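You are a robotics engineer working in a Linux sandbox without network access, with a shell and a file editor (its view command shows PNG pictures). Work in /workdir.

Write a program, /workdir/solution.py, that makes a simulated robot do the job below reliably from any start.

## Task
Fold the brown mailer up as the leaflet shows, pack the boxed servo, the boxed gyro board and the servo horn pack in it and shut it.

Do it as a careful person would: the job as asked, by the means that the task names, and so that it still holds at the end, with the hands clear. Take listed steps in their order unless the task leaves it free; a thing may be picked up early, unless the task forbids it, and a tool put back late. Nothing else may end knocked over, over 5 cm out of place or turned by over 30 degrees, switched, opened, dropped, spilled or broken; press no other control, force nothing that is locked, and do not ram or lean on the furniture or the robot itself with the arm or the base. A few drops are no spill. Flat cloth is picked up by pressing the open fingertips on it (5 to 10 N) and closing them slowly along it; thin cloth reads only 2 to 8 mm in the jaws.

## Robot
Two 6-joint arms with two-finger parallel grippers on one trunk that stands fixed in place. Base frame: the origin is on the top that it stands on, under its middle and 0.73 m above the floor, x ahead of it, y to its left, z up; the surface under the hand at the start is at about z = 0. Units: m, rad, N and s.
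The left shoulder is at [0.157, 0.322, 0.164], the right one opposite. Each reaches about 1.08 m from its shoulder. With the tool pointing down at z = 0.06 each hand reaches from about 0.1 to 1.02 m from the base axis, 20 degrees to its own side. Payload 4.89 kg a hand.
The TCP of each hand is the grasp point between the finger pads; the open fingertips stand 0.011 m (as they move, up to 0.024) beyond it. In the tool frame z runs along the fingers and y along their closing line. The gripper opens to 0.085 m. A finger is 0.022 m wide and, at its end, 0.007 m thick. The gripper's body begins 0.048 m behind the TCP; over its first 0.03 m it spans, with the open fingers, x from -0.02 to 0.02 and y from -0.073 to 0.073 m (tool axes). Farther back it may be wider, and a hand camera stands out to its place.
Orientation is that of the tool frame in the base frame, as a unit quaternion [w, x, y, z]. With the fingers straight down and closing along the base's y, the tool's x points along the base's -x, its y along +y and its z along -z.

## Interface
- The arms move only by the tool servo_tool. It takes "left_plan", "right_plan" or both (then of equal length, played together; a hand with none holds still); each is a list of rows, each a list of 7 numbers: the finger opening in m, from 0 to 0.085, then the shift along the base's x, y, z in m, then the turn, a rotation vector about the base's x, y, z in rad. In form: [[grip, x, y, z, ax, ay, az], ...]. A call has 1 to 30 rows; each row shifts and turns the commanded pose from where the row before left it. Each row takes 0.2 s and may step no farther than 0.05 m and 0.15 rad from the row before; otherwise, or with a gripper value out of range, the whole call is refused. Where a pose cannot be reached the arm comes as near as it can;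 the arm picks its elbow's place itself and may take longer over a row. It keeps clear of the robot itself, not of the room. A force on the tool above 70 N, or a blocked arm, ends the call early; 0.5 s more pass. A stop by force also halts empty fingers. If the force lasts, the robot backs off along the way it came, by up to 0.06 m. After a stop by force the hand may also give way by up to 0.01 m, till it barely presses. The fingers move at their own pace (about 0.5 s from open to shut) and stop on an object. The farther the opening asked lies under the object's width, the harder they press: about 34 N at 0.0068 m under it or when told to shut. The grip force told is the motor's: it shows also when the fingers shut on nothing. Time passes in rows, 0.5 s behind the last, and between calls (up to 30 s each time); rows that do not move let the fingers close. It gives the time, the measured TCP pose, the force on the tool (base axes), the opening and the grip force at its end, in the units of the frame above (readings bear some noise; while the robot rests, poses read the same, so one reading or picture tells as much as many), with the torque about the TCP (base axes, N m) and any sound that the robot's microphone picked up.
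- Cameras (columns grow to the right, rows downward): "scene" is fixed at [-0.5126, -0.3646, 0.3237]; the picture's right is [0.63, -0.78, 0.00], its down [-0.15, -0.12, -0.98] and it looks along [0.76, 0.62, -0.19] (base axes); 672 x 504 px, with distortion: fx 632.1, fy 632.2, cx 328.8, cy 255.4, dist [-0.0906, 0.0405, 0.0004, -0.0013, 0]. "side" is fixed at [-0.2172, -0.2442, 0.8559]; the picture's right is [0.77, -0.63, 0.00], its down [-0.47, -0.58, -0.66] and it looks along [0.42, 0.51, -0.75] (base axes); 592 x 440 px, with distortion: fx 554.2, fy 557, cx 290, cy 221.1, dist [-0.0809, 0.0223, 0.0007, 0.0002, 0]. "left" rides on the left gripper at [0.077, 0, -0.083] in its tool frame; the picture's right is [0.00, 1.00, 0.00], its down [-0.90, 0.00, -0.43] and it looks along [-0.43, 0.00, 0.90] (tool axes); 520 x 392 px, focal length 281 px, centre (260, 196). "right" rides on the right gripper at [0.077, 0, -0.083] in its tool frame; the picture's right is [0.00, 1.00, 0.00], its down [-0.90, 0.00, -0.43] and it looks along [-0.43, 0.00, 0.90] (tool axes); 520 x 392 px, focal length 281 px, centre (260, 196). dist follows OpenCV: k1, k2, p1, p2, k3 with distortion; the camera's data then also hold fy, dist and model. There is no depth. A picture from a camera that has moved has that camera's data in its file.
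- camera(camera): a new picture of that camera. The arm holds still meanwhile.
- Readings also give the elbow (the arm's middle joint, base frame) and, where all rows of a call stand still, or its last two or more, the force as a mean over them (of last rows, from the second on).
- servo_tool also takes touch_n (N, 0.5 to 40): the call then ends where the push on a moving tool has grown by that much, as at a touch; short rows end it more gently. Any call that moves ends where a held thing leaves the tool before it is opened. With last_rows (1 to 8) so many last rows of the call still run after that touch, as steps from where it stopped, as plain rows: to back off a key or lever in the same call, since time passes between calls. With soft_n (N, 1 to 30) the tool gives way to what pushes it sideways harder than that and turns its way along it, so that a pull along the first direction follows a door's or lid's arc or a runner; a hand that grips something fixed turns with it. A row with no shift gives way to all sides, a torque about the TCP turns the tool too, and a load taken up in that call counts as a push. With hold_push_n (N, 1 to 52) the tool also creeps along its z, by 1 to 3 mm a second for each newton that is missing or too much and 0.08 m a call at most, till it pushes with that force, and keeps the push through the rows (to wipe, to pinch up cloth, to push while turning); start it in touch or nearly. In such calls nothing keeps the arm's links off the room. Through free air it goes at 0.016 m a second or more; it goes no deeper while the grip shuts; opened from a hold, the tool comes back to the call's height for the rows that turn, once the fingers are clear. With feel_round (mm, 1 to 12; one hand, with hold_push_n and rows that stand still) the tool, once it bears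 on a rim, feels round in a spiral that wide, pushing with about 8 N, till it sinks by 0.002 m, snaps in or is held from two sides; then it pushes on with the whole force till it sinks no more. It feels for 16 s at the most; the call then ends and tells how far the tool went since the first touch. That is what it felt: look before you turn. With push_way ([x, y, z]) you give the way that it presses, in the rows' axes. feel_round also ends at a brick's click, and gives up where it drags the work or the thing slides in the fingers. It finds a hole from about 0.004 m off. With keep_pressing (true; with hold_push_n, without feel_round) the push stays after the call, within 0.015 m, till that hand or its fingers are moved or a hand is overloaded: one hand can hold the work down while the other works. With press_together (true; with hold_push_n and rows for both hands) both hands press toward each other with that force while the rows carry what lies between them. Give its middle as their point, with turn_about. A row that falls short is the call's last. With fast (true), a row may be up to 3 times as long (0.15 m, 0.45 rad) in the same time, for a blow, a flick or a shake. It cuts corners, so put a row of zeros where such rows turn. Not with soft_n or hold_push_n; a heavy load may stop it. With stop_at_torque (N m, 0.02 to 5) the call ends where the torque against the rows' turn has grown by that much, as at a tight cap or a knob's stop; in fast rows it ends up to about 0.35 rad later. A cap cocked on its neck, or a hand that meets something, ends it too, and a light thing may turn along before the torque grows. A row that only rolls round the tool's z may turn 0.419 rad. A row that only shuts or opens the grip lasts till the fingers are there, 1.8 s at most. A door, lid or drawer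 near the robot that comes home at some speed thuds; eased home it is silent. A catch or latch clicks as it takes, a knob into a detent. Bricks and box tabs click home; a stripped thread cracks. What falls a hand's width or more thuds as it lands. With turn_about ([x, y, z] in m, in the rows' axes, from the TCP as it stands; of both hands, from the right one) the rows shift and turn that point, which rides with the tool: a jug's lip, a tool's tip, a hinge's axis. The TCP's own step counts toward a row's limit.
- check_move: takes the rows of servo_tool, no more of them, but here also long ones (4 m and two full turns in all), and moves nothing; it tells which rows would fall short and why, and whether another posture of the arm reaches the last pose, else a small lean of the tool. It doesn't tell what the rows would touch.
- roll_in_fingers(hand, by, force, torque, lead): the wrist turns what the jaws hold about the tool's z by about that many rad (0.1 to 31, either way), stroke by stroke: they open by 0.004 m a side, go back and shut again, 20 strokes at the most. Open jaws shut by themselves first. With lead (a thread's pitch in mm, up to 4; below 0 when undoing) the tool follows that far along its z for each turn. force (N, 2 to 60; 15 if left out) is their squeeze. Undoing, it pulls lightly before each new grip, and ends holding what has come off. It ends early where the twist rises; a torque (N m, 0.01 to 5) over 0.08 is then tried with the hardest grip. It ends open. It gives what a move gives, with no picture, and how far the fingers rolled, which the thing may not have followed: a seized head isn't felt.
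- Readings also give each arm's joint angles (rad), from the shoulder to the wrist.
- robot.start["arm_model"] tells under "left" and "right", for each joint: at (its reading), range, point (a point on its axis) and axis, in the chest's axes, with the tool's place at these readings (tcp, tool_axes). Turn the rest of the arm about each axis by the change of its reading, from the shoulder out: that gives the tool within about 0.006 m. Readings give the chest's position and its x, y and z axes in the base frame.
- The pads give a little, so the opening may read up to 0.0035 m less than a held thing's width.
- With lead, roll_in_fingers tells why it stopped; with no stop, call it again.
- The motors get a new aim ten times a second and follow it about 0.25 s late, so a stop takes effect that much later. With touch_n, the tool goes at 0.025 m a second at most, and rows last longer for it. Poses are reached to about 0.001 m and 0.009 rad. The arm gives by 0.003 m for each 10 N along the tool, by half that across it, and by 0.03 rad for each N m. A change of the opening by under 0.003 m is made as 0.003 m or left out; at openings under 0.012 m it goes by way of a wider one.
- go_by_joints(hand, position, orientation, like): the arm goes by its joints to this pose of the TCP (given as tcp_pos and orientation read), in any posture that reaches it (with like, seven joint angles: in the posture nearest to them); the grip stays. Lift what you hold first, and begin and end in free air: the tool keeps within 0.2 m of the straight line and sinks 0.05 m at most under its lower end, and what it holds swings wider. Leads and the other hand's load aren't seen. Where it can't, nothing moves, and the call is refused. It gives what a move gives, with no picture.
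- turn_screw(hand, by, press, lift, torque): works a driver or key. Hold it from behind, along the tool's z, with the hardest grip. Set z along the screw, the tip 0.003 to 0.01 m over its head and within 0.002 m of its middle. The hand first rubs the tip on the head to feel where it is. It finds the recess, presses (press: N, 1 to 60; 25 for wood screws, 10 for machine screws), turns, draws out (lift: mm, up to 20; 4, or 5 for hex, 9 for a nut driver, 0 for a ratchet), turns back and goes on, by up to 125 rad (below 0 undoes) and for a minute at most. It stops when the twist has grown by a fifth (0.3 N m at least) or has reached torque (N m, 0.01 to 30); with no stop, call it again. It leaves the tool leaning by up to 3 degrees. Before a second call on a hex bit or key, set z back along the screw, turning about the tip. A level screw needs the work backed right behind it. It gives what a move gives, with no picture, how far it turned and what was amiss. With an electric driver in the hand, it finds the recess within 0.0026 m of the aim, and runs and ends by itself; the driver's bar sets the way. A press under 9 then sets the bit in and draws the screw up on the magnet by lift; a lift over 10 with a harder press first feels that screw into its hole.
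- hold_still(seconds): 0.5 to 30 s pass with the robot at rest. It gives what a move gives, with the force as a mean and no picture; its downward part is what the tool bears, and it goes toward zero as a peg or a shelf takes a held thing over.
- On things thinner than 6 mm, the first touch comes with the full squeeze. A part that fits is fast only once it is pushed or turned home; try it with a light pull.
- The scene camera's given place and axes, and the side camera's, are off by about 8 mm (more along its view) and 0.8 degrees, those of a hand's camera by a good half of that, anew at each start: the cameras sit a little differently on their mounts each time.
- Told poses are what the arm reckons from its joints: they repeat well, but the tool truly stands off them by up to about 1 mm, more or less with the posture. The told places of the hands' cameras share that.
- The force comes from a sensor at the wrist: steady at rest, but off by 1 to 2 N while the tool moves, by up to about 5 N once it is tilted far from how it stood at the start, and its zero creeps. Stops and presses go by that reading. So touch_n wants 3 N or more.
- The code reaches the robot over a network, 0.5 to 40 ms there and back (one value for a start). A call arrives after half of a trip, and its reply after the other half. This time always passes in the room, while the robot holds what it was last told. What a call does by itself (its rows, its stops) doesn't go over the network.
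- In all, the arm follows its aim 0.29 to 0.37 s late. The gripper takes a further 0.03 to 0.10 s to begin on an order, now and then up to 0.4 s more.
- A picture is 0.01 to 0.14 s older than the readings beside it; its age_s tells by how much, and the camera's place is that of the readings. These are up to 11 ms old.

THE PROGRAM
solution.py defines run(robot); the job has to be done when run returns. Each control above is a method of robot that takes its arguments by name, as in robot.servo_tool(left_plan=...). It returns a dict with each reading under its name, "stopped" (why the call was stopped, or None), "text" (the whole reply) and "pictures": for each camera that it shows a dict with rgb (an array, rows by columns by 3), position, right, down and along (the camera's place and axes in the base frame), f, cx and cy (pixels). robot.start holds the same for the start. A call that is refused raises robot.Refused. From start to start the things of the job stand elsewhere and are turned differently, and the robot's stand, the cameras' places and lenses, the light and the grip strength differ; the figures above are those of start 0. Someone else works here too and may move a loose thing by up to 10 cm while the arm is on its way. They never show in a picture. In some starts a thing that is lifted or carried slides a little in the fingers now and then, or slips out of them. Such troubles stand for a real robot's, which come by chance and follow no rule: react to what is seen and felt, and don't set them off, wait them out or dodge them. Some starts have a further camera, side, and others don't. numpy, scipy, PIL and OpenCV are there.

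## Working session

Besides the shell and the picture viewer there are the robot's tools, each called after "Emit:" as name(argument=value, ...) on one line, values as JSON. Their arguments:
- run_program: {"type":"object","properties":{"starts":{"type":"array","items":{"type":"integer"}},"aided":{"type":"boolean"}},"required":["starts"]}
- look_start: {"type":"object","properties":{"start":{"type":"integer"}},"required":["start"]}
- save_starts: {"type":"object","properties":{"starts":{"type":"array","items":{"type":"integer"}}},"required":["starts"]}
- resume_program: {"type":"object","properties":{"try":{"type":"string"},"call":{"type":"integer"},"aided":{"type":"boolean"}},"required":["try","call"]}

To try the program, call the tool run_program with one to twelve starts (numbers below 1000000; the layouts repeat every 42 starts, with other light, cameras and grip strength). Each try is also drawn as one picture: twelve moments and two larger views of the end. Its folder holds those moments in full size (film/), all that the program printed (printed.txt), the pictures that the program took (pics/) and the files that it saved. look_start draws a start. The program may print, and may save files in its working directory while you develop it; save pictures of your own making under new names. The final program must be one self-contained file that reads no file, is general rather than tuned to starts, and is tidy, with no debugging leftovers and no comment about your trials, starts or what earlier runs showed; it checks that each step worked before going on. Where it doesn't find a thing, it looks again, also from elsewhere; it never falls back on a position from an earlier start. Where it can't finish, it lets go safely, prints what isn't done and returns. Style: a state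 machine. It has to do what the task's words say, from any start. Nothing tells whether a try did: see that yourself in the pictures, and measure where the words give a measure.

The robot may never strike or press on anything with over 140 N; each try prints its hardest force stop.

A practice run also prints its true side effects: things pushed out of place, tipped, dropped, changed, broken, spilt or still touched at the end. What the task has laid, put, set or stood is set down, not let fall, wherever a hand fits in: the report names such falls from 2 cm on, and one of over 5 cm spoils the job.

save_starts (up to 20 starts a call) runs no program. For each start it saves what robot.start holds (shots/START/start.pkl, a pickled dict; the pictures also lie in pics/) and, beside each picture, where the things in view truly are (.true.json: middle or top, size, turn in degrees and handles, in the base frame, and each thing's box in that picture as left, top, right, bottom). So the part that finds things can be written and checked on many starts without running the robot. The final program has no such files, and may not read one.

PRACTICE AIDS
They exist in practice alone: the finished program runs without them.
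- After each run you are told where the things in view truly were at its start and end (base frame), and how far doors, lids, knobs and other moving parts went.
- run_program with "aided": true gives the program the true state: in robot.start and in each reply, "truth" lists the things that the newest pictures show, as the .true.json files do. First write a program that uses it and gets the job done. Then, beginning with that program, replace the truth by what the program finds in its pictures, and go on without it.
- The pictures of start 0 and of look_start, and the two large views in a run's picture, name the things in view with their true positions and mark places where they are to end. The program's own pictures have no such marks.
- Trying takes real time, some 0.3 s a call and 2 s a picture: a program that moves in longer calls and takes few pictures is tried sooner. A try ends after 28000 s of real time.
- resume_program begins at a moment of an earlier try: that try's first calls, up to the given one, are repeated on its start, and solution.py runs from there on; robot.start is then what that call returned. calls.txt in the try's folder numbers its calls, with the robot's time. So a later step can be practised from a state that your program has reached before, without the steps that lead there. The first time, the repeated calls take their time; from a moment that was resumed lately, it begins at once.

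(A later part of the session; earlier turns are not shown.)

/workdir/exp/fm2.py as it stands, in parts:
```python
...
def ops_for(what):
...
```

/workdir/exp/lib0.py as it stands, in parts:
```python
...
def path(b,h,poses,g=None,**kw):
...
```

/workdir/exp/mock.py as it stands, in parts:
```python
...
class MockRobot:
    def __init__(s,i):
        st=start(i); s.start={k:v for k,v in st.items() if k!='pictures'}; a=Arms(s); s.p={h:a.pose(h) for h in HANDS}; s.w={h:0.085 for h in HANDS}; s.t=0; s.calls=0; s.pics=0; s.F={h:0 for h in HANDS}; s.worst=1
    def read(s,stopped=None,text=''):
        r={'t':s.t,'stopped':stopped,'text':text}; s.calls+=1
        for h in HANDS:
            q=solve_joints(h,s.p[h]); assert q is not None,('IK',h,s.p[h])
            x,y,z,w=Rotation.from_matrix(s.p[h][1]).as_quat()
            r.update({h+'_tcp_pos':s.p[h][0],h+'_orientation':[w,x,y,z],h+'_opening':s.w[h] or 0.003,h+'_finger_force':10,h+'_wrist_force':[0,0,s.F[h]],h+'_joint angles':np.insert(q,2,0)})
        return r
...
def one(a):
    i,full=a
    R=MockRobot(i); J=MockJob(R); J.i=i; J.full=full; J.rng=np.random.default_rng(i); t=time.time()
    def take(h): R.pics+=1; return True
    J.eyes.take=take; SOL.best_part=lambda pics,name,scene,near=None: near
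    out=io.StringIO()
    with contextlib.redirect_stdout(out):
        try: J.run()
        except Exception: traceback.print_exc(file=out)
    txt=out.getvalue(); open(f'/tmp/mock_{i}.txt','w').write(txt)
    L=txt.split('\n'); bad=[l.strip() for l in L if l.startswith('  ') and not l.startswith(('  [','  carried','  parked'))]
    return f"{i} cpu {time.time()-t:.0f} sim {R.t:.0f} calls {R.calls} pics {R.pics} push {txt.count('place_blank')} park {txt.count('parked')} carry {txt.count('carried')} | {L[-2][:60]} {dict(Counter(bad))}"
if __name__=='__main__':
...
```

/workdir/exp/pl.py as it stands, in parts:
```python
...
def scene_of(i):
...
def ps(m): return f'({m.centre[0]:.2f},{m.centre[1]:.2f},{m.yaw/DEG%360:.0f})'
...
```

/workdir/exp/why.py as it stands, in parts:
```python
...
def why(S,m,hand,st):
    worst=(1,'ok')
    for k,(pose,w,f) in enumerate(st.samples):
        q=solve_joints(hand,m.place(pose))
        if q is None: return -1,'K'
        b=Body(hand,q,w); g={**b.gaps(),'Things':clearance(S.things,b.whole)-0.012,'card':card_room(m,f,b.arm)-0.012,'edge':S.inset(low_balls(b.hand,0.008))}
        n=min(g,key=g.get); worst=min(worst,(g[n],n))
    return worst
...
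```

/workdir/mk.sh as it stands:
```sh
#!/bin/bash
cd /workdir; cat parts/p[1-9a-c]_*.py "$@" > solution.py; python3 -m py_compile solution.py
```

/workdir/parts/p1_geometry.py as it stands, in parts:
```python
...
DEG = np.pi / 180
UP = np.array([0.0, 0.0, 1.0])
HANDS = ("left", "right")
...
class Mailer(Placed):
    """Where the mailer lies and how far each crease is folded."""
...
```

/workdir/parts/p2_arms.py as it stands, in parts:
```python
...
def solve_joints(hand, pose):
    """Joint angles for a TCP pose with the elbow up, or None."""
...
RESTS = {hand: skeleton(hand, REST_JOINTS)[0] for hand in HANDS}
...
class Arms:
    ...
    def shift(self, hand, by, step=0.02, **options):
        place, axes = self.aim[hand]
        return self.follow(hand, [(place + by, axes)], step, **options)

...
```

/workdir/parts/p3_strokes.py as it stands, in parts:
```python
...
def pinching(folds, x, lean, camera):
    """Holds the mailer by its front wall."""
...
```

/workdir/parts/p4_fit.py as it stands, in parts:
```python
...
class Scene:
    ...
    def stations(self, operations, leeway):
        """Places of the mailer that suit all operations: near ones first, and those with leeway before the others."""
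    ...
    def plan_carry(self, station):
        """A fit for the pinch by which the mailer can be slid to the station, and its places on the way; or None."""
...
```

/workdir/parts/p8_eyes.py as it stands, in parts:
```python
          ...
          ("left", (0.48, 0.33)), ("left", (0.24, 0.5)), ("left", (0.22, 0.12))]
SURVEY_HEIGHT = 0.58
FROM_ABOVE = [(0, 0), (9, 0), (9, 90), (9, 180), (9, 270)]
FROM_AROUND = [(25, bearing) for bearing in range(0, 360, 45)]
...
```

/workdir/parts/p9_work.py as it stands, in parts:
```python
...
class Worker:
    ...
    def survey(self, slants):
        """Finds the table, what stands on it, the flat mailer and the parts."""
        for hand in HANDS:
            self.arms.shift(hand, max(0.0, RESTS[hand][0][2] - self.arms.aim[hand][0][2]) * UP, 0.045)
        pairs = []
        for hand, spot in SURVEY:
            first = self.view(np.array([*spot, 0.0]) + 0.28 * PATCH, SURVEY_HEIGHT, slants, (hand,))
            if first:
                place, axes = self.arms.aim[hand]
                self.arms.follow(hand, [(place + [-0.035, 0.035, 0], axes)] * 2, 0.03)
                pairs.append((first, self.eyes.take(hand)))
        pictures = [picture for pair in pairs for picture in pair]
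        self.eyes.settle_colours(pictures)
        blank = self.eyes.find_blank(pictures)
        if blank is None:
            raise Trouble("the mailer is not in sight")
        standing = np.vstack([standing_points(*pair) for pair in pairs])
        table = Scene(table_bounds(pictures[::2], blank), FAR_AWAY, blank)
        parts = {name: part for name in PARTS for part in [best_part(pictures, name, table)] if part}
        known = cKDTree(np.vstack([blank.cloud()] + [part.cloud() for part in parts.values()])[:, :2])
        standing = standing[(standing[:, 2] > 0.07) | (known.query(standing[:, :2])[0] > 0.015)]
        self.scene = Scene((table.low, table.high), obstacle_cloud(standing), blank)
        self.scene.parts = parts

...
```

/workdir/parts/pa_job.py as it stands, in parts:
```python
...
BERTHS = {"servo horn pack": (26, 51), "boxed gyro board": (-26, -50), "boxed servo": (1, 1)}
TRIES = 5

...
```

```bash
cd /workdir && ./mk.sh && export OMP_NUM_THREADS=1 && timeout 550 python3 exp/mock.py 0 23 full; cat /tmp/mock_0.txt | tr '\n' ';' ; echo; cat /tmp/mock_23.txt | tr '\n' ';'; cat exp/pl.py
```

```text
0 cpu 0 sim 3 calls 1 pics 0 push 0 park 0 carry 0 | AssertionError: IK row {'File "/workdir/exp/mock.py", line 50, in one': 1, 'try: J.run()': 1, '~~~~~^^': 1, 'File "/workdir/solution.py", line 2054, in run': 1, 'getattr(self, state[0])(*state[1:])': 1, '~~~~~~~~~~~~~~~~~~~~~~~^^^^^^^^^^^^': 1, 'File "/workdir/solution.py", line 2073, in search': 1, 'self.survey(FROM_ABOVE if self.tries["search",] % 2 else FROM_AROUND)': 1, '~~~~~~~~~~~^^^^^^^^^^^^^^^^^^^^^^^^^^^^^^^^^^^^^^^^^^^^^^^^^^^^^^^^^^': 1, 'File "/workdir/exp/mock.py", line 27, in survey': 1, 'for hand in HANDS: s.arms.shift(hand,max(0.0,RESTS[hand][0][2]-s.arms.aim[hand][0][2])*UP,0.045)': 1, '~~~~~~~~~~~~^^^^^^^^^^^^^^^^^^^^^^^^^^^^^^^^^^^^^^^^^^^^^^^^^^^^^^^^^^^^^^^^^':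 1, 'File "/workdir/solution.py", line 544, in shift': 1, 'return self.follow(hand, [(place + by, axes)], step, **options)': 1, '~~~~~~~~~~~^^^^^^^^^^^^^^^^^
23 cpu 42 sim 407 calls 120 pics 25 push 1 park 3 carry 2 | AssertionError: IK row {'File "/workdir/exp/mock.py", line 50, in one': 1, 'try: J.run()': 1, '~~~~~^^': 1, 'File "/workdir/solution.py", line 2054, in run': 1, 'getattr(self, state[0])(*state[1:])': 1, '~~~~~~~~~~~~~~~~~~~~~~~^^^^^^^^^^^^': 1, 'File "/workdir/solution.py", line 2140, in fold_ear': 1, 'fit = self.prepare(ear_operation(self.folds, side, wall), *later)': 1, 'File "/workdir/exp/mock.py", line 42, in prepare': 1, "f=Job.prepare(s,op,*l); print(f'  [{f.hand[0]}{op.strokes.index(f.stroke)} {f.room*1000:.0f}]'); return f": 1, 'File "/workdir/solution.py", line 1867, in prepare': 1, 'self.carry(operation, *later)': 1, '~~~~~~~~~~^^^^^^^^^^^^^^^^^^^': 1, 'File "/workdir/exp/mock.py", line 38, in carry': 1, "t=time.time(); Job.carry(s,*ops); print(f'  carried {ps(s.scene.mailer)} {time.time()-t:.0f}s')": 1, '~~~~~~~~~^^^^
search;Traceback (most recent call last):;  File "/workdir/exp/mock.py", line 50, in one;    try: J.run();         ~~~~~^^;  File "/workdir/solution.py", line 2054, in run;    getattr(self, state[0])(*state[1:]);    ~~~~~~~~~~~~~~~~~~~~~~~^^^^^^^^^^^^;  File "/workdir/solution.py", line 2073, in search;    self.survey(FROM_ABOVE if self.tries["search",] % 2 else FROM_AROUND);    ~~~~~~~~~~~^^^^^^^^^^^^^^^^^^^^^^^^^^^^^^^^^^^^^^^^^^^^^^^^^^^^^^^^^^;  File "/workdir/exp/mock.py", line 27, in survey;    for hand in HANDS: s.arms.shift(hand,max(0.0,RESTS[hand][0][2]-s.arms.aim[hand][0][2])*UP,0.045);                       ~~~~~~~~~~~~^^^^^^^^^^^^^^^^^^^^^^^^^^^^^^^^^^^^^^^^^^^^^^^^^^^^^^^^^^^^^^^^^;  File "/workdir/solution.py", line 544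, in shift;    return self.follow(hand, [(place + by, axes)], step, **options);           ~~~~~~~~~~~^^^^^^^^^^^^^^^^^^^^^^^^^^^^^^^^^^^^^^^^^^^^^;  File "/workdir/solution.py", line 540, in follow;    return self.play(hand, rows, **options);           ~~~~~~~~~^^^^^^^^^^^^^^^^^^^^^^^;  File "/workdir/solution.py", line 523, in play;    self.keep(self.robot.servo_tool(**{hand + "_plan": plan[first:first + 30]}, **options));              ~~~~~~~~~~~~~~~~~~~~~^^^^^^^^^^^^^^^^^^^^^^^^^^^^^^^^^^^^^^^^^^^^^^^^^^^^^^^;  File "/workdir/exp/mock.py", line 21, in servo_tool;    assert solve_joints(h,s.p[h]) is not None,'IK row';           ^^^^^^^^^^^^^^^^^^^^^^^^^^^^^^^^^^;AssertionError: IK row;
search;place_blank;  parked board (0.32,0.32,40) 1s;  parked servo (0.16,-0.64,139) 0s;raise_front;  [l1 14];lift_back;  carried (0.20,-0.04,210) 15s;  [r0 6];raise_back;  [r0 14];fold_ear left back;  [l0 14];fold_ear left front;  [l0 14];fold_ear right back;Traceback (most recent call last):;  File "/workdir/exp/mock.py", line 50, in one;    try: J.run();         ~~~~~^^;  File "/workdir/solution.py", line 2054, in run;    getattr(self, state[0])(*state[1:]);    ~~~~~~~~~~~~~~~~~~~~~~~^^^^^^^^^^^^;  File "/workdir/solution.py", line 2140, in fold_ear;    fit = self.prepare(ear_operation(self.folds, side, wall), *later);  File "/workdir/exp/mock.py", line 42, in prepare;    f=Job.prepare(s,op,*l); print(f'  [{f.hand[0]}{op.strokes.index(f.stroke)} {f.room*1000:.0f}]'); return f;  File "/workdir/solution.py", line 1867, in prepare;    self.carry(operation, *later);    ~~~~~~~~~~^^^^^^^^^^^^^^^^^^^;  File "/workdir/exp/mock.py", line 38, in carry;    t=time.time(); Job.carry(s,*ops); print(f'  carried {ps(s.scene.mailer)} {time.time()-t:.0f}s');                   ~~~~~~~~~^^^^^^^^;  File "/workdir/solution.py",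 line 1887, in carry;    self.clear_away(np.vstack([place.world(low[low[:, 2] < 30]) for place in places]));    ~~~~~~~~~~~~~~~^^^^^^^^^^^^^^^^^^^^^^^^^^^^^^^^^^^^^^^^^^^^^^^^^^^^^^^^^^^^^^^^^^^;  File "/workdir/solution.py", line 1913, in clear_away;    self.park(name, busy);    ~~~~~~~~~^^^^^^^^^^^^;  File "/workdir/exp/mock.py", line 40, in park;    t=time.time(); Job.park(s,name,busy); print(f'  parked {name[-5:]} {ps(s.scene.parts[name])} {time.time()-t:.0f}s');                   ~~~~~~~~^^^^^^^^^^^^^;  File "/workdir/solution.py", line 1921, in park;    self.pick(name, grasp);    ~~~~~~~~~^^^^^^^^^^^^^;  File "/workdir/solution.py", line 1927, in pick;    self.go(hand, expected.place(keys[0][0]), keys[0][1]);    ~~~~~~~^^^^^^^^^^^^^^^^^^^^^^^^^^^^^^^^^^^^^^^^^^^^^^;  File "/workdir/solution.py", line 1710, in go;    self.retire(other(hand));    ~~~~~~~~~~~^^^^^^^^^^^^^;  File "/workdir/solution.py", line 1705, in retire;    self.travel(hand, RESTS[hand]);    ~~~~~~~~~~~^^^^^^^^^^^^^^^^^^^;  File "/workdir/solution.py", line 1697, in travel;    arrived = self.arms.travel(hand, pose, self.cloud(), 0.035 if hand == self.carrier else 0.02);  File "/workdir/solution.py", line 569, in travel;    return self.follow(hand, poses, 0.048) and self.miss(hand, pose) < 0.006;           ~~~~~~~~~~~^^^^^^^^^^^^^^^^^^^^;  File "/workdir/solution.py", line 540, in follow;    return self.play(hand, rows, **options);           ~~~~~~~~~^^^^^^^^^^^^^^^^^^^^^^^;  File "/workdir/solution.py", line 523, in play;    self.keep(self.robot.servo_tool(**{hand + "_plan": plan[first:first + 30]}, **options));              ~~~~~~~~~~~~~~~~~~~~~^^^^^^^^^^^^^^^^^^^^^^^^^^^^^^^^^^^^^^^^^^^^^^^^^^^^^^^;  File "/workdir/exp/mock.py", line 21, in servo_tool;    assert solve_joints(h,s.p[h]) is not None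,'IK row';           ^^^^^^^^^^^^^^^^^^^^^^^^^^^^^^^^^^;AssertionError: IK row;import sys,time; sys.path[:0]=['/workdir','/workdir/exp']
from draw import *
def scene_of(i):
    t=truth(i); A='mailer leaflet' in t and t['mailer leaflet']['centre'][0]>0.2
    obst=FAR_AWAY
    if A:
        L=leaflet_cloud(t['mailer leaflet']['centre'],t['mailer leaflet']['yaw']); obst=obstacle_cloud(np.repeat(L[L[:,2]>0.03]+[0,0,0.01],8,0))
    b=(np.array([-0.05,-0.85]),np.array([0.66,0.55])) if A else (np.array([-0.05,-0.9]),np.array([0.40,0.45]))
    S=Scene(b,obst,Mailer(t['brown mailer']['centre'],t['brown mailer']['yaw']*DEG))
    for n in PARTS:
        S.parts[n]=Part(n,t[n]['centre'],t[n]['yaw']*DEG) if n in t else Part(n,(0.15,-0.15),0.5)
    return S
def ps(m): return f'({m.centre[0]:.2f},{m.centre[1]:.2f},{m.yaw/DEG%360:.0f})'
def one(i):
    S=scene_of(i); f=S.mailer.folds; op=Operation(front_strokes(f),base_holds(f)); t=time.time(); M=Map(230,str(i)); M.dots(S.obstacles[:-1]); M.mailer(S.mailer); M.rect(S.low,S.high)
    for p in S.parts.values(): M.part(p)
    out=f'{i} {ps(S.mailer)} '
    if S.fit(S.mailer,op): return out+'fits',M
    st=next(S.stations([op],5),None); out+=f'-> {st and ps(st)} {time.time()-t:.0f}s '; t=time.time()
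    if st:
        plan=S.plan_pushes(st,op); out+=f'{time.time()-t:.0f}s '
        for fit,pl in plan or []:
            out+=fit.hand[0]+ps(pl[-1]); M.dots(pl[0].world([k[0][0]/MM for k in fit.stroke.parts['push']]),(0,0,255))
        if plan: M.mailer(pl[-1],(200,0,0))
    return out,M
if __name__=='__main__':
    from multiprocessing import Pool
    maps=[]
    for o,M in Pool(2).imap(one,[int(a) for a in sys.argv[1:]] or range(42)): print(o,flush=True); maps.append(M)
    save(maps,4,'plans')
```

```bash
cd /workdir && python3 - <<'E'
import re
s=open('parts/p9_work.py').read()
s=s.replace("self.arms.shift(hand, max(0.0, RESTS[hand][0][2] - self.arms.aim[hand][0][2]) * UP, 0.045)","self.arms.shift(hand, max(0.0, CLEAR_HEIGHT - self.arms.aim[hand][0][2]) * UP, 0.045)")
open('parts/p9_work.py','w').write(s)
s=open('parts/p8_eyes.py').read()
s=s.replace("SURVEY_HEIGHT = 0.58\n","SURVEY_HEIGHT, CLEAR_HEIGHT = 0.58, 0.35\n")
open('parts/p8_eyes.py','w').write(s)
s=open('exp/mock.py').read()
s=s.replace("max(0.0,RESTS[hand][0][2]-s.arms","max(0.0,CLEAR_HEIGHT-s.arms")
s=s.replace("""            assert solve_joints(h,s.p[h]) is not None,'IK row'
""","""            q=solve_joints(h,s.p[h]); assert q is not None,('IK row',h,np.round(s.q.get(h,0),2))
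            if h in s.q and np.abs(q-s.q[h]).max()>0.6: print('  JUMP',h,np.round(s.q[h],2),np.round(q,2))
            s.q[h]=q
""").replace("s.worst=1","s.q={}")
s=s.replace("bad=[l.strip() for l in L if l.startswith('  ') and not l.startswith(('  [','  carried','  parked'))]","bad=[l.strip() for l in L if l.startswith('  ') and not l.startswith(('  [','  carried','  parked','  File','   '))]").replace("L[-2][:60]","L[-2][:120]")
open('exp/mock.py','w').write(s)
E
./mk.sh && export OMP_NUM_THREADS=1 && timeout 550 python3 exp/mock.py 0 23 full; grep -v '^    \|  File' /tmp/mock_0.txt | tr '\n' ';'
```

```text
0 cpu 145 sim 290 calls 91 pics 24 push 4 park 2 carry 0 | Not done: lift_back did not work. {'there is no place with room for the arms': 5}
23 cpu 61 sim 1107 calls 362 pics 66 push 1 park 4 carry 4 | The mailer is packed and shut. {}
search;place_blank;  parked  pack (0.28,-0.44,141) 1s;  parked servo (0.48,-0.40,132) 3s;place_blank;place_blank;place_blank;raise_front;  [r1 10];lift_back;  there is no place with room for the arms;lift_back;  there is no place with room for the arms;lift_back;  there is no place with room for the arms;lift_back;  there is no place with room for the arms;lift_back;  there is no place with room for the arms;Not done: lift_back did not work.;
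```

```bash
cd /workdir && cat exp/cnt.py exp/why.py exp/fm2.py exp/draw.py
```

```text
import sys,time; sys.path[:0]=['/workdir','/workdir/exp']
from fm2 import *
def count(a):
    i,what=a; S=scene_of(i); F,OPS=ops_for(what); ok=[]
    for x in np.arange(0.16,0.53,0.04):
        for y in np.arange(-0.48,0.3,0.04):
            for yaw in range(0,360,15):
                if (round(x/0.04)+round(y/0.04)+yaw//15)%2: continue
                m=Mailer((x,y),yaw*DEG,F)
                fits=[]
                for op in OPS:
                    fits.append(S.fit(m,op,STATION_ROOM,STATION_ROOM))
                    if not fits[-1]: break
                else: ok.append((m,fits))
    cl=Counter((f[0].hand[0],int(round(m.yaw/DEG/45)*45%360)) for m,f in ok)
    used=[dict(Counter((op.strokes.index(f[k].stroke)) for m,f in ok)) for k,op in enumerate(OPS)]
    return f'{i} {what}: {len(ok)} '+' '.join(f'{k[0]}{k[1]}:{v}@'+','.join(f'{c:.2f}' for c in np.mean([m.centre[:2] for m,f in ok if (f[0].hand[0],int(round(m.yaw/DEG/45)*45%360))==k],0)) for k,v in cl.most_common(4))+(f' {used}' if 'v' in sys.argv else '')
if __name__=='__main__':
    ids=[int(a) for a in sys.argv[1:] if a.isdigit()]; whats=[a for a in sys.argv[1:] if not a.isdigit() and a!='v']
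    for o in Pool(2).imap(count,[(i,w) for i in ids for w in whats]): print(o,flush=True)
import sys,time; sys.path[:0]=['/workdir','/workdir/exp']
from fm2 import *
def why(S,m,hand,st):
    worst=(1,'ok')
    for k,(pose,w,f) in enumerate(st.samples):
        q=solve_joints(hand,m.place(pose))
        if q is None: return -1,'K'
        b=Body(hand,q,w); g={**b.gaps(),'Things':clearance(S.things,b.whole)-0.012,'card':card_room(m,f,b.arm)-0.012,'edge':S.inset(low_balls(b.hand,0.008))}
        n=min(g,key=g.get); worst=min(worst,(g[n],n))
    return worst
def cell2(a):
    m=Mailer(a[:2],a[2]*DEG,F); op=OPS[0]
    g=S.card_gaps(m,op.card,op.result); n=min(g,key=g.get)
    if g[n]<0: return a,{'base on the table':' ','card to things':' ','card to pole':'`','card to feet':';','card to shoulders':','}[n]
    f=S.fit(m,op,STATION_ROOM,STATION_ROOM)
    if f: return a,f.hand[0].upper()
    res=[]
    for h in HANDS:
        w=max(why(S,m,h,st) for st in op.strokes)
        if w[0]<STATION_ROOM: res.append((0,w[0],w[1][0].lower() if w[1]!='Things' else 'o')); continue
        w=max(why(S,m,other(h),st) for st in op.holds)
        res.append((1,0,'H') if w[0]<STATION_ROOM else (2,0,'X'))
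    return a,max(res)[2]
if __name__=='__main__':
  for what in sys.argv[2:]:
    S=scene_of(int(sys.argv[1])); F,OPS=ops_for(what)
    xs=np.arange(0.16,0.41,0.04).round(2); ys=np.arange(-0.32,0.17,0.08).round(2); yaws=range(0,360,15); t=time.time()
    R=dict(Pool(2).map(cell2,[(x,y,yaw) for x in xs for y in ys for yaw in yaws],chunksize=8))
    print(what,round(time.time()-t)); print('x\\y  '+' '.join(f'{y:<24.2f}' for y in ys[::-1]))
    for x in xs[::-1]: print(f'{x:.2f} '+'|'.join(''.join(R[x,y,yaw] for yaw in yaws) for y in ys[::-1]),flush=True)
import sys,time; sys.path[:0]=['/workdir','/workdir/exp']
from pl import *
from multiprocessing import Pool
def allf(*names): return {s+' '+n:90 for s in SIDES for n in names}
def ops_for(what):
    f=Mailer((0,0),0).folds
    if what=='front': return f,[Operation(front_strokes(f),base_holds(f))]
    f=f|{'front':86}
    if what=='back': return f,[Operation(back_strokes(f,151),side_holds(f))]
    if what=='back1': return f,[Operation(back_strokes(f,100),side_holds(f))]
    if what=='back2': f=f|{'back':57}; return f,[Operation(back_strokes(f,151),side_holds(f))]
    f=f|{'back':85}; s=what.split('_')[0]
    if what.endswith('bear'): return f,[ear_operation(f,s,'back')]
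    if what.endswith('fear'): return f,[ear_operation(f|{s+' back ear':95},s,'front')]
    if what.endswith('ears'): return f,[ear_operation(f,s,'back'),ear_operation(f|{s+' back ear':95},s,'front')]
    f=f|allf('back ear','front ear')
    if what.endswith('roll'): return f,[side_operation(roll_strokes,f|{s+' outer':40},s)]
    if what.endswith('lift'): return f,[side_operation(lift_strokes,f,s)]
    if what.endswith('side'):
        g=f|{s+' outer':40}
        return f,[side_operation(lift_strokes,f,s),side_operation(roll_strokes,g,s),side_operation(upright_strokes,g,s)]
    f=f|allf('outer','top','inner')|{'back':90}
    if what.endswith('wing'): return f,[side_operation(wing_strokes,f,s)]
    f=f|allf('wing'); H=top_holds(f)
    return f,[Operation(flap_strokes(f),H),Operation(lid_strokes(f|{'flap':40}),H)]
def cell(a):
    m=Mailer(a[:2],a[2]*DEG,F)
    if any(min(S.card_gaps(m,op.card,op.result).values())<0 for op in OPS): return a,' '
    fits=[]
    for op in OPS:
        fits.append(S.fit(m,op,STATION_ROOM,STATION_ROOM))
        if not fits[-1]: return a,'.'
    return a,fits[0].hand[0].upper()
if __name__=='__main__':
  for what in sys.argv[2:]:
    S=scene_of(int(sys.argv[1])); F,OPS=ops_for(what)
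    xs=np.arange(0.12,0.45,0.04).round(2); ys=np.arange(-0.32,0.17,0.08).round(2); yaws=range(0,360,15); t=time.time()
    R=dict(Pool(2).map(cell,[(x,y,yaw) for x in xs for y in ys for yaw in yaws],chunksize=8))
    print(what,round(time.time()-t)); print('x\\y  '+' '.join(f'{y:<24.2f}' for y in ys[::-1]))
    for x in xs[::-1]: print(f'{x:.2f} '+'|'.join(''.join(R[x,y,yaw] for yaw in yaws) for y in ys[::-1]),flush=True)
import sys; sys.path[:0]=['/workdir','/workdir/exp']
from solution import *
from common import truth
def leaflet_cloud(c,yaw):
    A=turn(yaw*DEG*UP); P=[]
    for x in np.linspace(-0.21,0.21,29):
        for s in np.linspace(0,1,19): P.append([x,-0.0965+0.135*s,0.265*s])
    for x in (-0.21,0.21):
        for s in np.linspace(0,1,15): P.append([x,0.0965-0.058*s,0.265*s])
    return np.array(P)@A.T+[c[0],c[1],0]
class Map:
    def __init__(s,k=230,title=''):
        s.k=k; s.im=np.full((int(0.95*k),int(1.6*k),3),255,np.uint8); cv2.putText(s.im,title,(3,12),0,0.4,(0,0,0))
        for p,r in ((foot_of('left'),0.075),(foot_of('right'),0.075),(np.zeros(3),0.056)): cv2.circle(s.im,tuple(s.px(p)),int(r*k),(120,120,120),1)
    def px(s,p): p=np.asarray(p); return np.int32(np.stack([(0.7-p[...,1])*s.k,(0.72-p[...,0])*s.k],-1))
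    def mailer(s,m,col=(40,90,170)):
        for n,(A,b) in panel_frames(m.folds).items():
            cv2.polylines(s.im,[s.px(m.world(lifted(PANELS[n][3],0.)@A.T+b))],True,col,1)
    def dots(s,P,col=(0,0,0)):
        for p in s.px(P): cv2.circle(s.im,tuple(p),0,col,-1)
    def part(s,p,col=(0,160,0)): cv2.fillConvexPoly(s.im,cv2.convexHull(s.px(p.cloud())),col)
    def rect(s,lo,hi): cv2.rectangle(s.im,tuple(s.px(lo)),tuple(s.px(hi)),(200,200,0),1)
def save(maps,cols,name):
    ims=[m.im for m in maps]; ims+=[ims[0]*0]*(-len(ims)%cols)
    for i in ims: i[-1]=0; i[:,-1]=0
    cv2.imwrite(f'/workdir/v/{name}.png',np.vstack([np.hstack(ims[k:k+cols]) for k in range(0,len(ims),cols)]))
if __name__=='__main__':
    maps=[]
    for i in range(42):
        t=truth(i); M=Map(170,str(i)); maps.append(M)
        M.mailer(Mailer(t['brown mailer']['centre'],t['brown mailer']['yaw']*DEG))
        for n,c in zip(PARTS,((0,200,220),(0,160,0),(220,80,0))):
            if n in t: M.part(Part(n,[*t[n]['centre'][:2],0],t[n]['yaw']*DEG),c)
        if 'mailer leaflet' in t: M.dots(leaflet_cloud(t['mailer leaflet']['centre'],t['mailer leaflet']['yaw']))
    save(maps,6,'layouts')
```

```bash
cd /workdir && export OMP_NUM_THREADS=1 && timeout 550 python3 exp/cnt.py 0 front back1 back2 v; python3 exp/pl.py 0; python3 exp/why.py 0 back1
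```

```text
0 front: 283 r45:62@0.33,-0.27 l180:51@0.34,-0.29 r0:41@0.42,-0.37 l225:32@0.45,-0.32 [{1: 82, 0: 149, 2: 45, 3: 7}]
0 back1: 89 r225:21@0.22,-0.17 r180:19@0.44,-0.13 l0:13@0.26,-0.25 l45:11@0.47,-0.33 [{0: 70, 1: 18, 2: 1}]
0 back2: 241 r315:34@0.33,-0.29 r270:33@0.27,-0.21 l0:26@0.27,-0.20 r135:25@0.47,-0.29 [{1: 42, 0: 138, 2: 33, 3: 28}]
0 (0.10,0.22,274) -> (0.24,-0.16,195) 23s 1s r(0.10,0.14,257)l(0.10,0.08,233)l(0.16,-0.02,226)l(0.20,-0.12,219)l(0.24,-0.15,194)
back1 25
x\y  0.16                     0.08                     0.00                     -0.08                    -0.16                    -0.24                    -0.32                   
0.40                         |                        |                        |         XXiR           |        ppkkRXX         |   XXpXppkkjXXXrrrrrr   |oXXXpX;;;kkXXXHrrrrrrroo
0.36                         |                        |                        |       pXppjj           |       XppkkjXX         | LLXppX;;;kkXXXrrrrrr   |oXXjp;;;;;;cXXHrrrrrrroo
0.32       ,                 |      '''               |     '''pX              |    '''pXpppk           |  X   ,X;;;kkXX   r     |LLL,,,;;;;;;cXXHrrrrr   |LL,,,;;;;;;;XHHHrrrrrRoo
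0.28  ,;,;,,'''              |     '''``              |    ''''''X             |   '''``Xpppk           | XX''',,;,;,kcX  rr     |LXp,,,;;;;;;;XXHrrrrr   |;,,,,;;;;;;;;;R;rrrrrooL
0.24 ,;,;,,,'''`             | ,  ,''''''             |   ''''''``             |H '''''',,,,,   R       |X'''``,,,;,;,kXRRrr     |LX`,,,,;;;;;;;cRRrrrRooL|;;,,,;;;;;;;;;;;;;rrRoo;
0.20 ,;;;,,,''''''          ,|,,,,,''''''`` H        ,| '''''''''`` ``R      ``|''''''``,,,,,,jRR      X|'''''',,,;;;,,cRRRRo   L|X''',,,;;;;;;;;;;;;RoooL|;;;,;;;;;;;;;;;;;;;RRXX;
0.16 ;;;,,,,''''''`R      o,;|,,,,''''''''''''`    o,,|'''''''''''''''`     '''|''''''''',,,,,,RRRo '''`|'''''',,,,;;;;,RRRRoooL`|'''`,,,;;;;;;;;;;;;;ooLL|;;;;;;;;;;;;;;;;;;;;;;;;
```

```bash
cd /workdir && export OMP_NUM_THREADS=1 && python3 exp/draw.py
```

```text
(no output)
```

View /workdir/v/layouts.png

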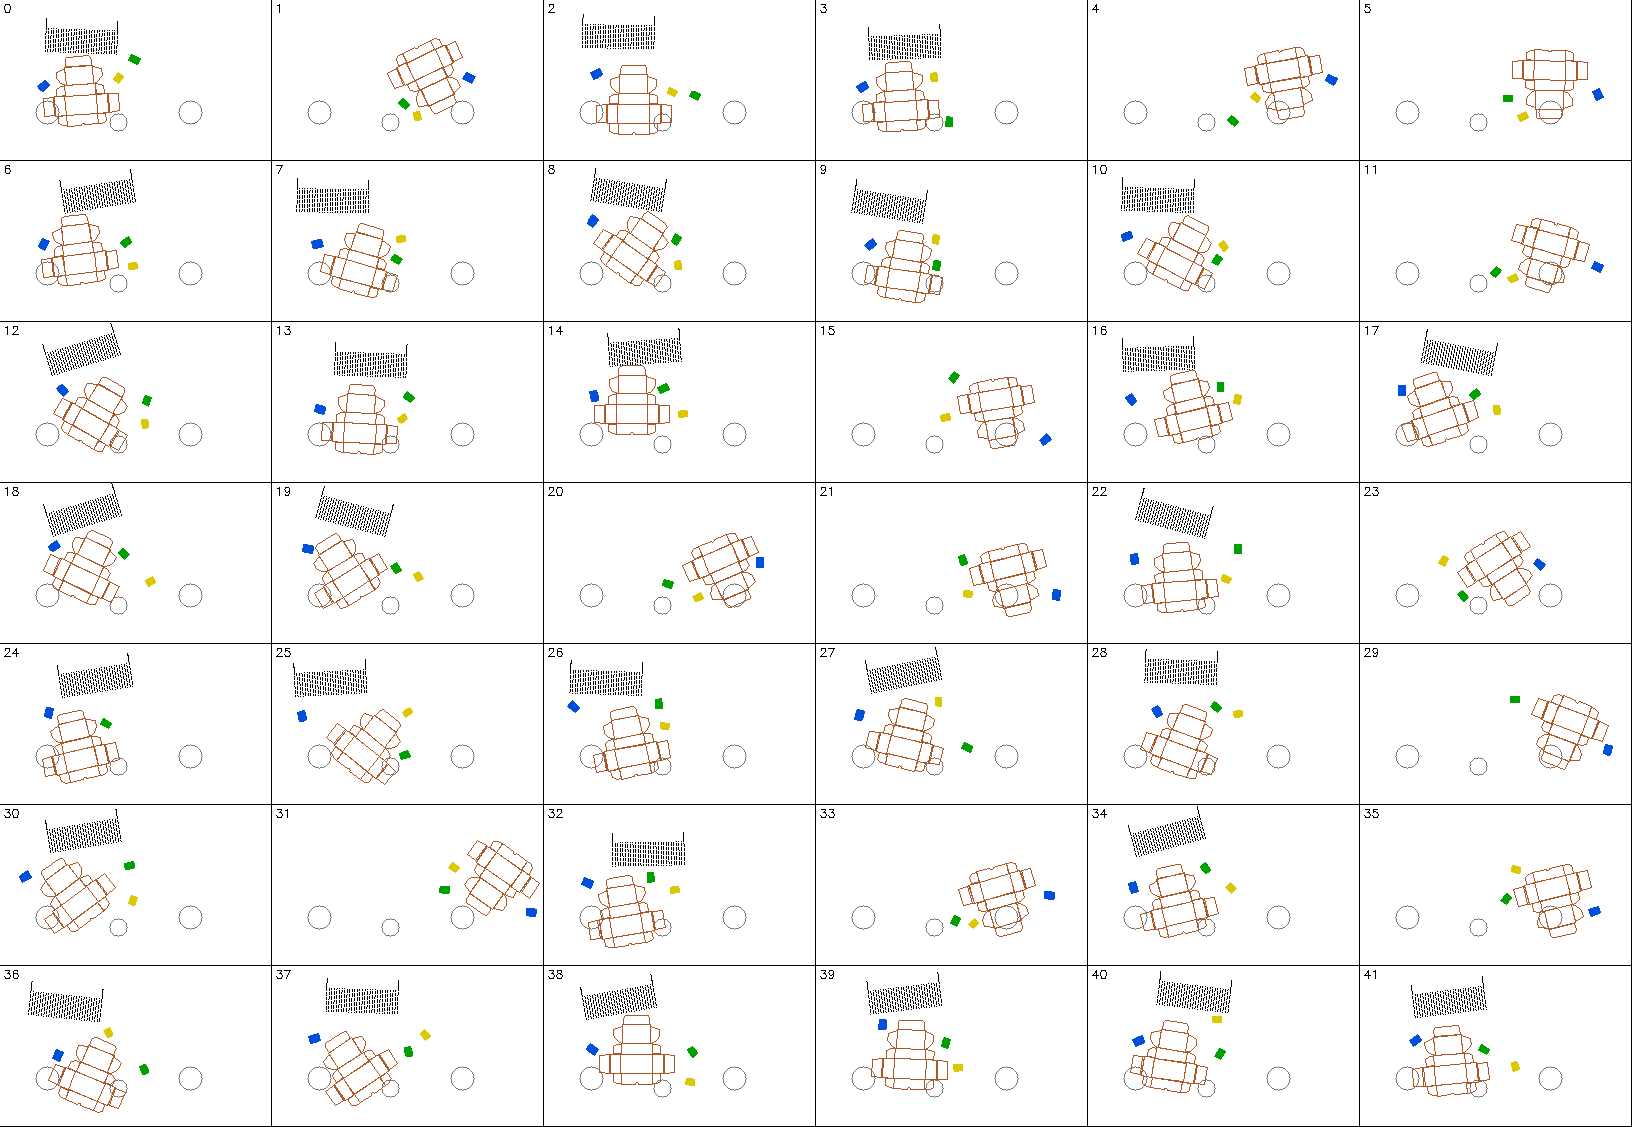

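```bash
cd /workdir && export OMP_NUM_THREADS=1 && cat > exp/d1.py <<'E'
import sys,time; sys.path[:0]=['/workdir','/workdir/exp']
from why import *
S=scene_of(0); F,OPS=ops_for('back1'); S.mailer=Mailer((0.24,-0.15),194*DEG,F)
for st in itertools.islice(S.stations(OPS,0.012),6):
    t=time.time(); p=S.plan_carry(st)
    print(ps(st),bool(p),round(time.time()-t,1),[(h[0],c,why(S,S.mailer,h,pinching(F,0,0,c)),why(S,st,h,pinching(F,0,0,c))) for h in HANDS for c in (0,180)])
E
python3 exp/d1.py | sed 's/np.float64//g'
```

```text
(0.20,-0.16,225) True 0.0 [('l', 0, ((0.08642378202732535), 'card'), ((0.08301192075624794), 'pole')), ('l', 180, ((0.08642378202732535), 'card'), ((0.08301192075624794), 'pole')), ('r', 0, ((0.04166648024836222), 'joints'), ((0.024358549391958126), 'joints')), ('r', 180, ((0.03734189416652141), 'joints'), (-1, 'K'))]
(0.20,-0.12,225) True 0.0 [('l', 0, ((0.08642378202732535), 'card'), ((0.06604189509475014), 'pole')), ('l', 180, ((0.08642378202732535), 'card'), ((0.06604189509475014), 'pole')), ('r', 0, ((0.04166648024836222), 'joints'), ((0.037823994692652255), 'joints')), ('r', 180, ((0.03734189416652141), 'joints'), (-1, 'K'))]
(0.24,-0.16,225) True 0.1 [('l', 0, ((0.08642378202732535), 'card'), ((0.08642378202732563), 'card')), ('l', 180, ((0.08642378202732535), 'card'), ((0.08642378202732563), 'card')), ('r', 0, ((0.04166648024836222), 'joints'), ((0.02950835018652554), 'joints')), ('r', 180, ((0.03734189416652141), 'joints'), (-1, 'K'))]
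(0.20,-0.16,240) True 0.0 [('l', 0, ((0.08642378202732535), 'card'), ((0.08362623444624362), 'pole')), ('l', 180, ((0.08642378202732535), 'card'), ((0.08362623444624362), 'pole')), ('r', 0, ((0.04166648024836222), 'joints'), ((0.0196477480387326), 'joints')), ('r', 180, ((0.03734189416652141), 'joints'), ((0.0020112432864974293), 'joints'))]
(0.20,-0.12,240) True 0.1 [('l', 0, ((0.08642378202732535), 'card'), ((0.06245548890304798), 'pole')), ('l', 180, ((0.08642378202732535), 'card'), ((0.06245548890304798), 'pole')), ('r', 0, ((0.04166648024836222), 'joints'), ((0.03290439119814258), 'joints')), ('r', 180, ((0.03734189416652141), 'joints'), (-1, 'K'))]
(0.20,-0.08,225) True 0.1 [('l', 0, ((0.08642378202732535), 'card'), ((0.05757066706167042), 'pole')), ('l', 180, ((0.08642378202732535), 'card'), ((0.05757066706167042), 'pole')), ('r', 0, ((0.04166648024836222), 'joints'), ((0.05204943576232597), 'joints')), ('r', 180, ((0.03734189416652141), 'joints'), ((-0.007255538251353092), 'joints'))]
```

```bash
cd /workdir && export OMP_NUM_THREADS=1 && python3 - <<'E'
s=open('exp/mock.py').read()
s=s.replace("print(f'  [{f.hand[0]}{op.strokes.index(f.stroke)} {f.room*1000:.0f}]')","print(f'  [{f.hand[0]}{op.strokes.index(f.stroke)} {f.room*1000:.0f} {ps(s.scene.mailer)}]')")
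open('exp/mock.py','w').write(s)
E
sed -i 's/^TRIES = 5/TRIES = 5/' parts/pa_job.py; timeout 550 python3 exp/mock.py 0 32 ; for i in 0 32; do grep -v '^    \|  File' /tmp/mock_$i.txt | tr '\n' ';'; echo; done
```

```text
0 cpu 144 sim 186 calls 65 pics 8 push 4 park 2 carry 0 | Not done: lift_back did not work. {'there is no place with room for the arms': 5}
32 cpu 231 sim 1079 calls 380 pics 52 push 10 park 3 carry 7 | The mailer is packed and shut. {}
search;place_blank;  parked  pack (0.28,-0.44,141) 2s;  parked servo (0.48,-0.40,132) 3s;place_blank;place_blank;place_blank;raise_front;  [r1 10 (0.17,0.20,342)];lift_back;  there is no place with room for the arms;lift_back;  there is no place with room for the arms;lift_back;  there is no place with room for the arms;lift_back;  there is no place with room for the arms;lift_back;  there is no place with room for the arms;Not done: lift_back did not work.;
search;place_blank;  parked  pack (0.36,-0.64,97) 0s;  parked board (0.52,0.48,2) 2s;  parked servo (0.40,0.48,245) 0s;place_blank;place_blank;place_blank;place_blank;place_blank;place_blank;place_blank;place_blank;place_blank;raise_front;  [l1 10 (0.17,-0.01,138)];lift_back;  carried (0.16,-0.12,225) 4s;  [r2 11 (0.16,-0.12,225)];raise_back;  carried (0.20,-0.12,240) 1s;  [r0 14 (0.20,-0.12,240)];fold_ear left back;  carried (0.20,-0.12,255) 2s;  [l3 8 (0.20,-0.12,255)];fold_ear left front;  [l0 10 (0.20,-0.12,255)];fold_ear right back;  carried (0.24,-0.12,315) 5s;  [r2 9 (0.24,-0.12,315)];fold_ear right front;  [r3 6 (0.24,-0.12,315)];lift_side right;  [r0 13 (0.24,-0.12,315)];right_back right;  carried (0.28,-0.12,300) 4s;  [r0 13 (0.28,-0.12,300)];roll_side right;  [r0 13 (0.28,-0.12,300)];lift_side left;  carried (0.32,-0.16,300) 2s;  [l0 8 (0.32,-0.16,300)];roll_side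 left;  [l0 8 (0.32,-0.16,300)];pack servo horn pack;  [r0 14 (0.32,-0.16,300)];pack boxed gyro board;  [l0 1 (0.32,-0.16,300)];pack boxed servo;  [l0 3 (0.32,-0.16,300)];fold_wing right;  [r0 14 (0.32,-0.16,300)];fold_wing left;  [l0 3 (0.32,-0.16,300)];bend_flap;  carried (0.28,-0.08,285) 5s;  [r0 14 (0.28,-0.08,285)];shut_lid;  [r0 12 (0.28,-0.08,285)];The mailer is packed and shut.;
```

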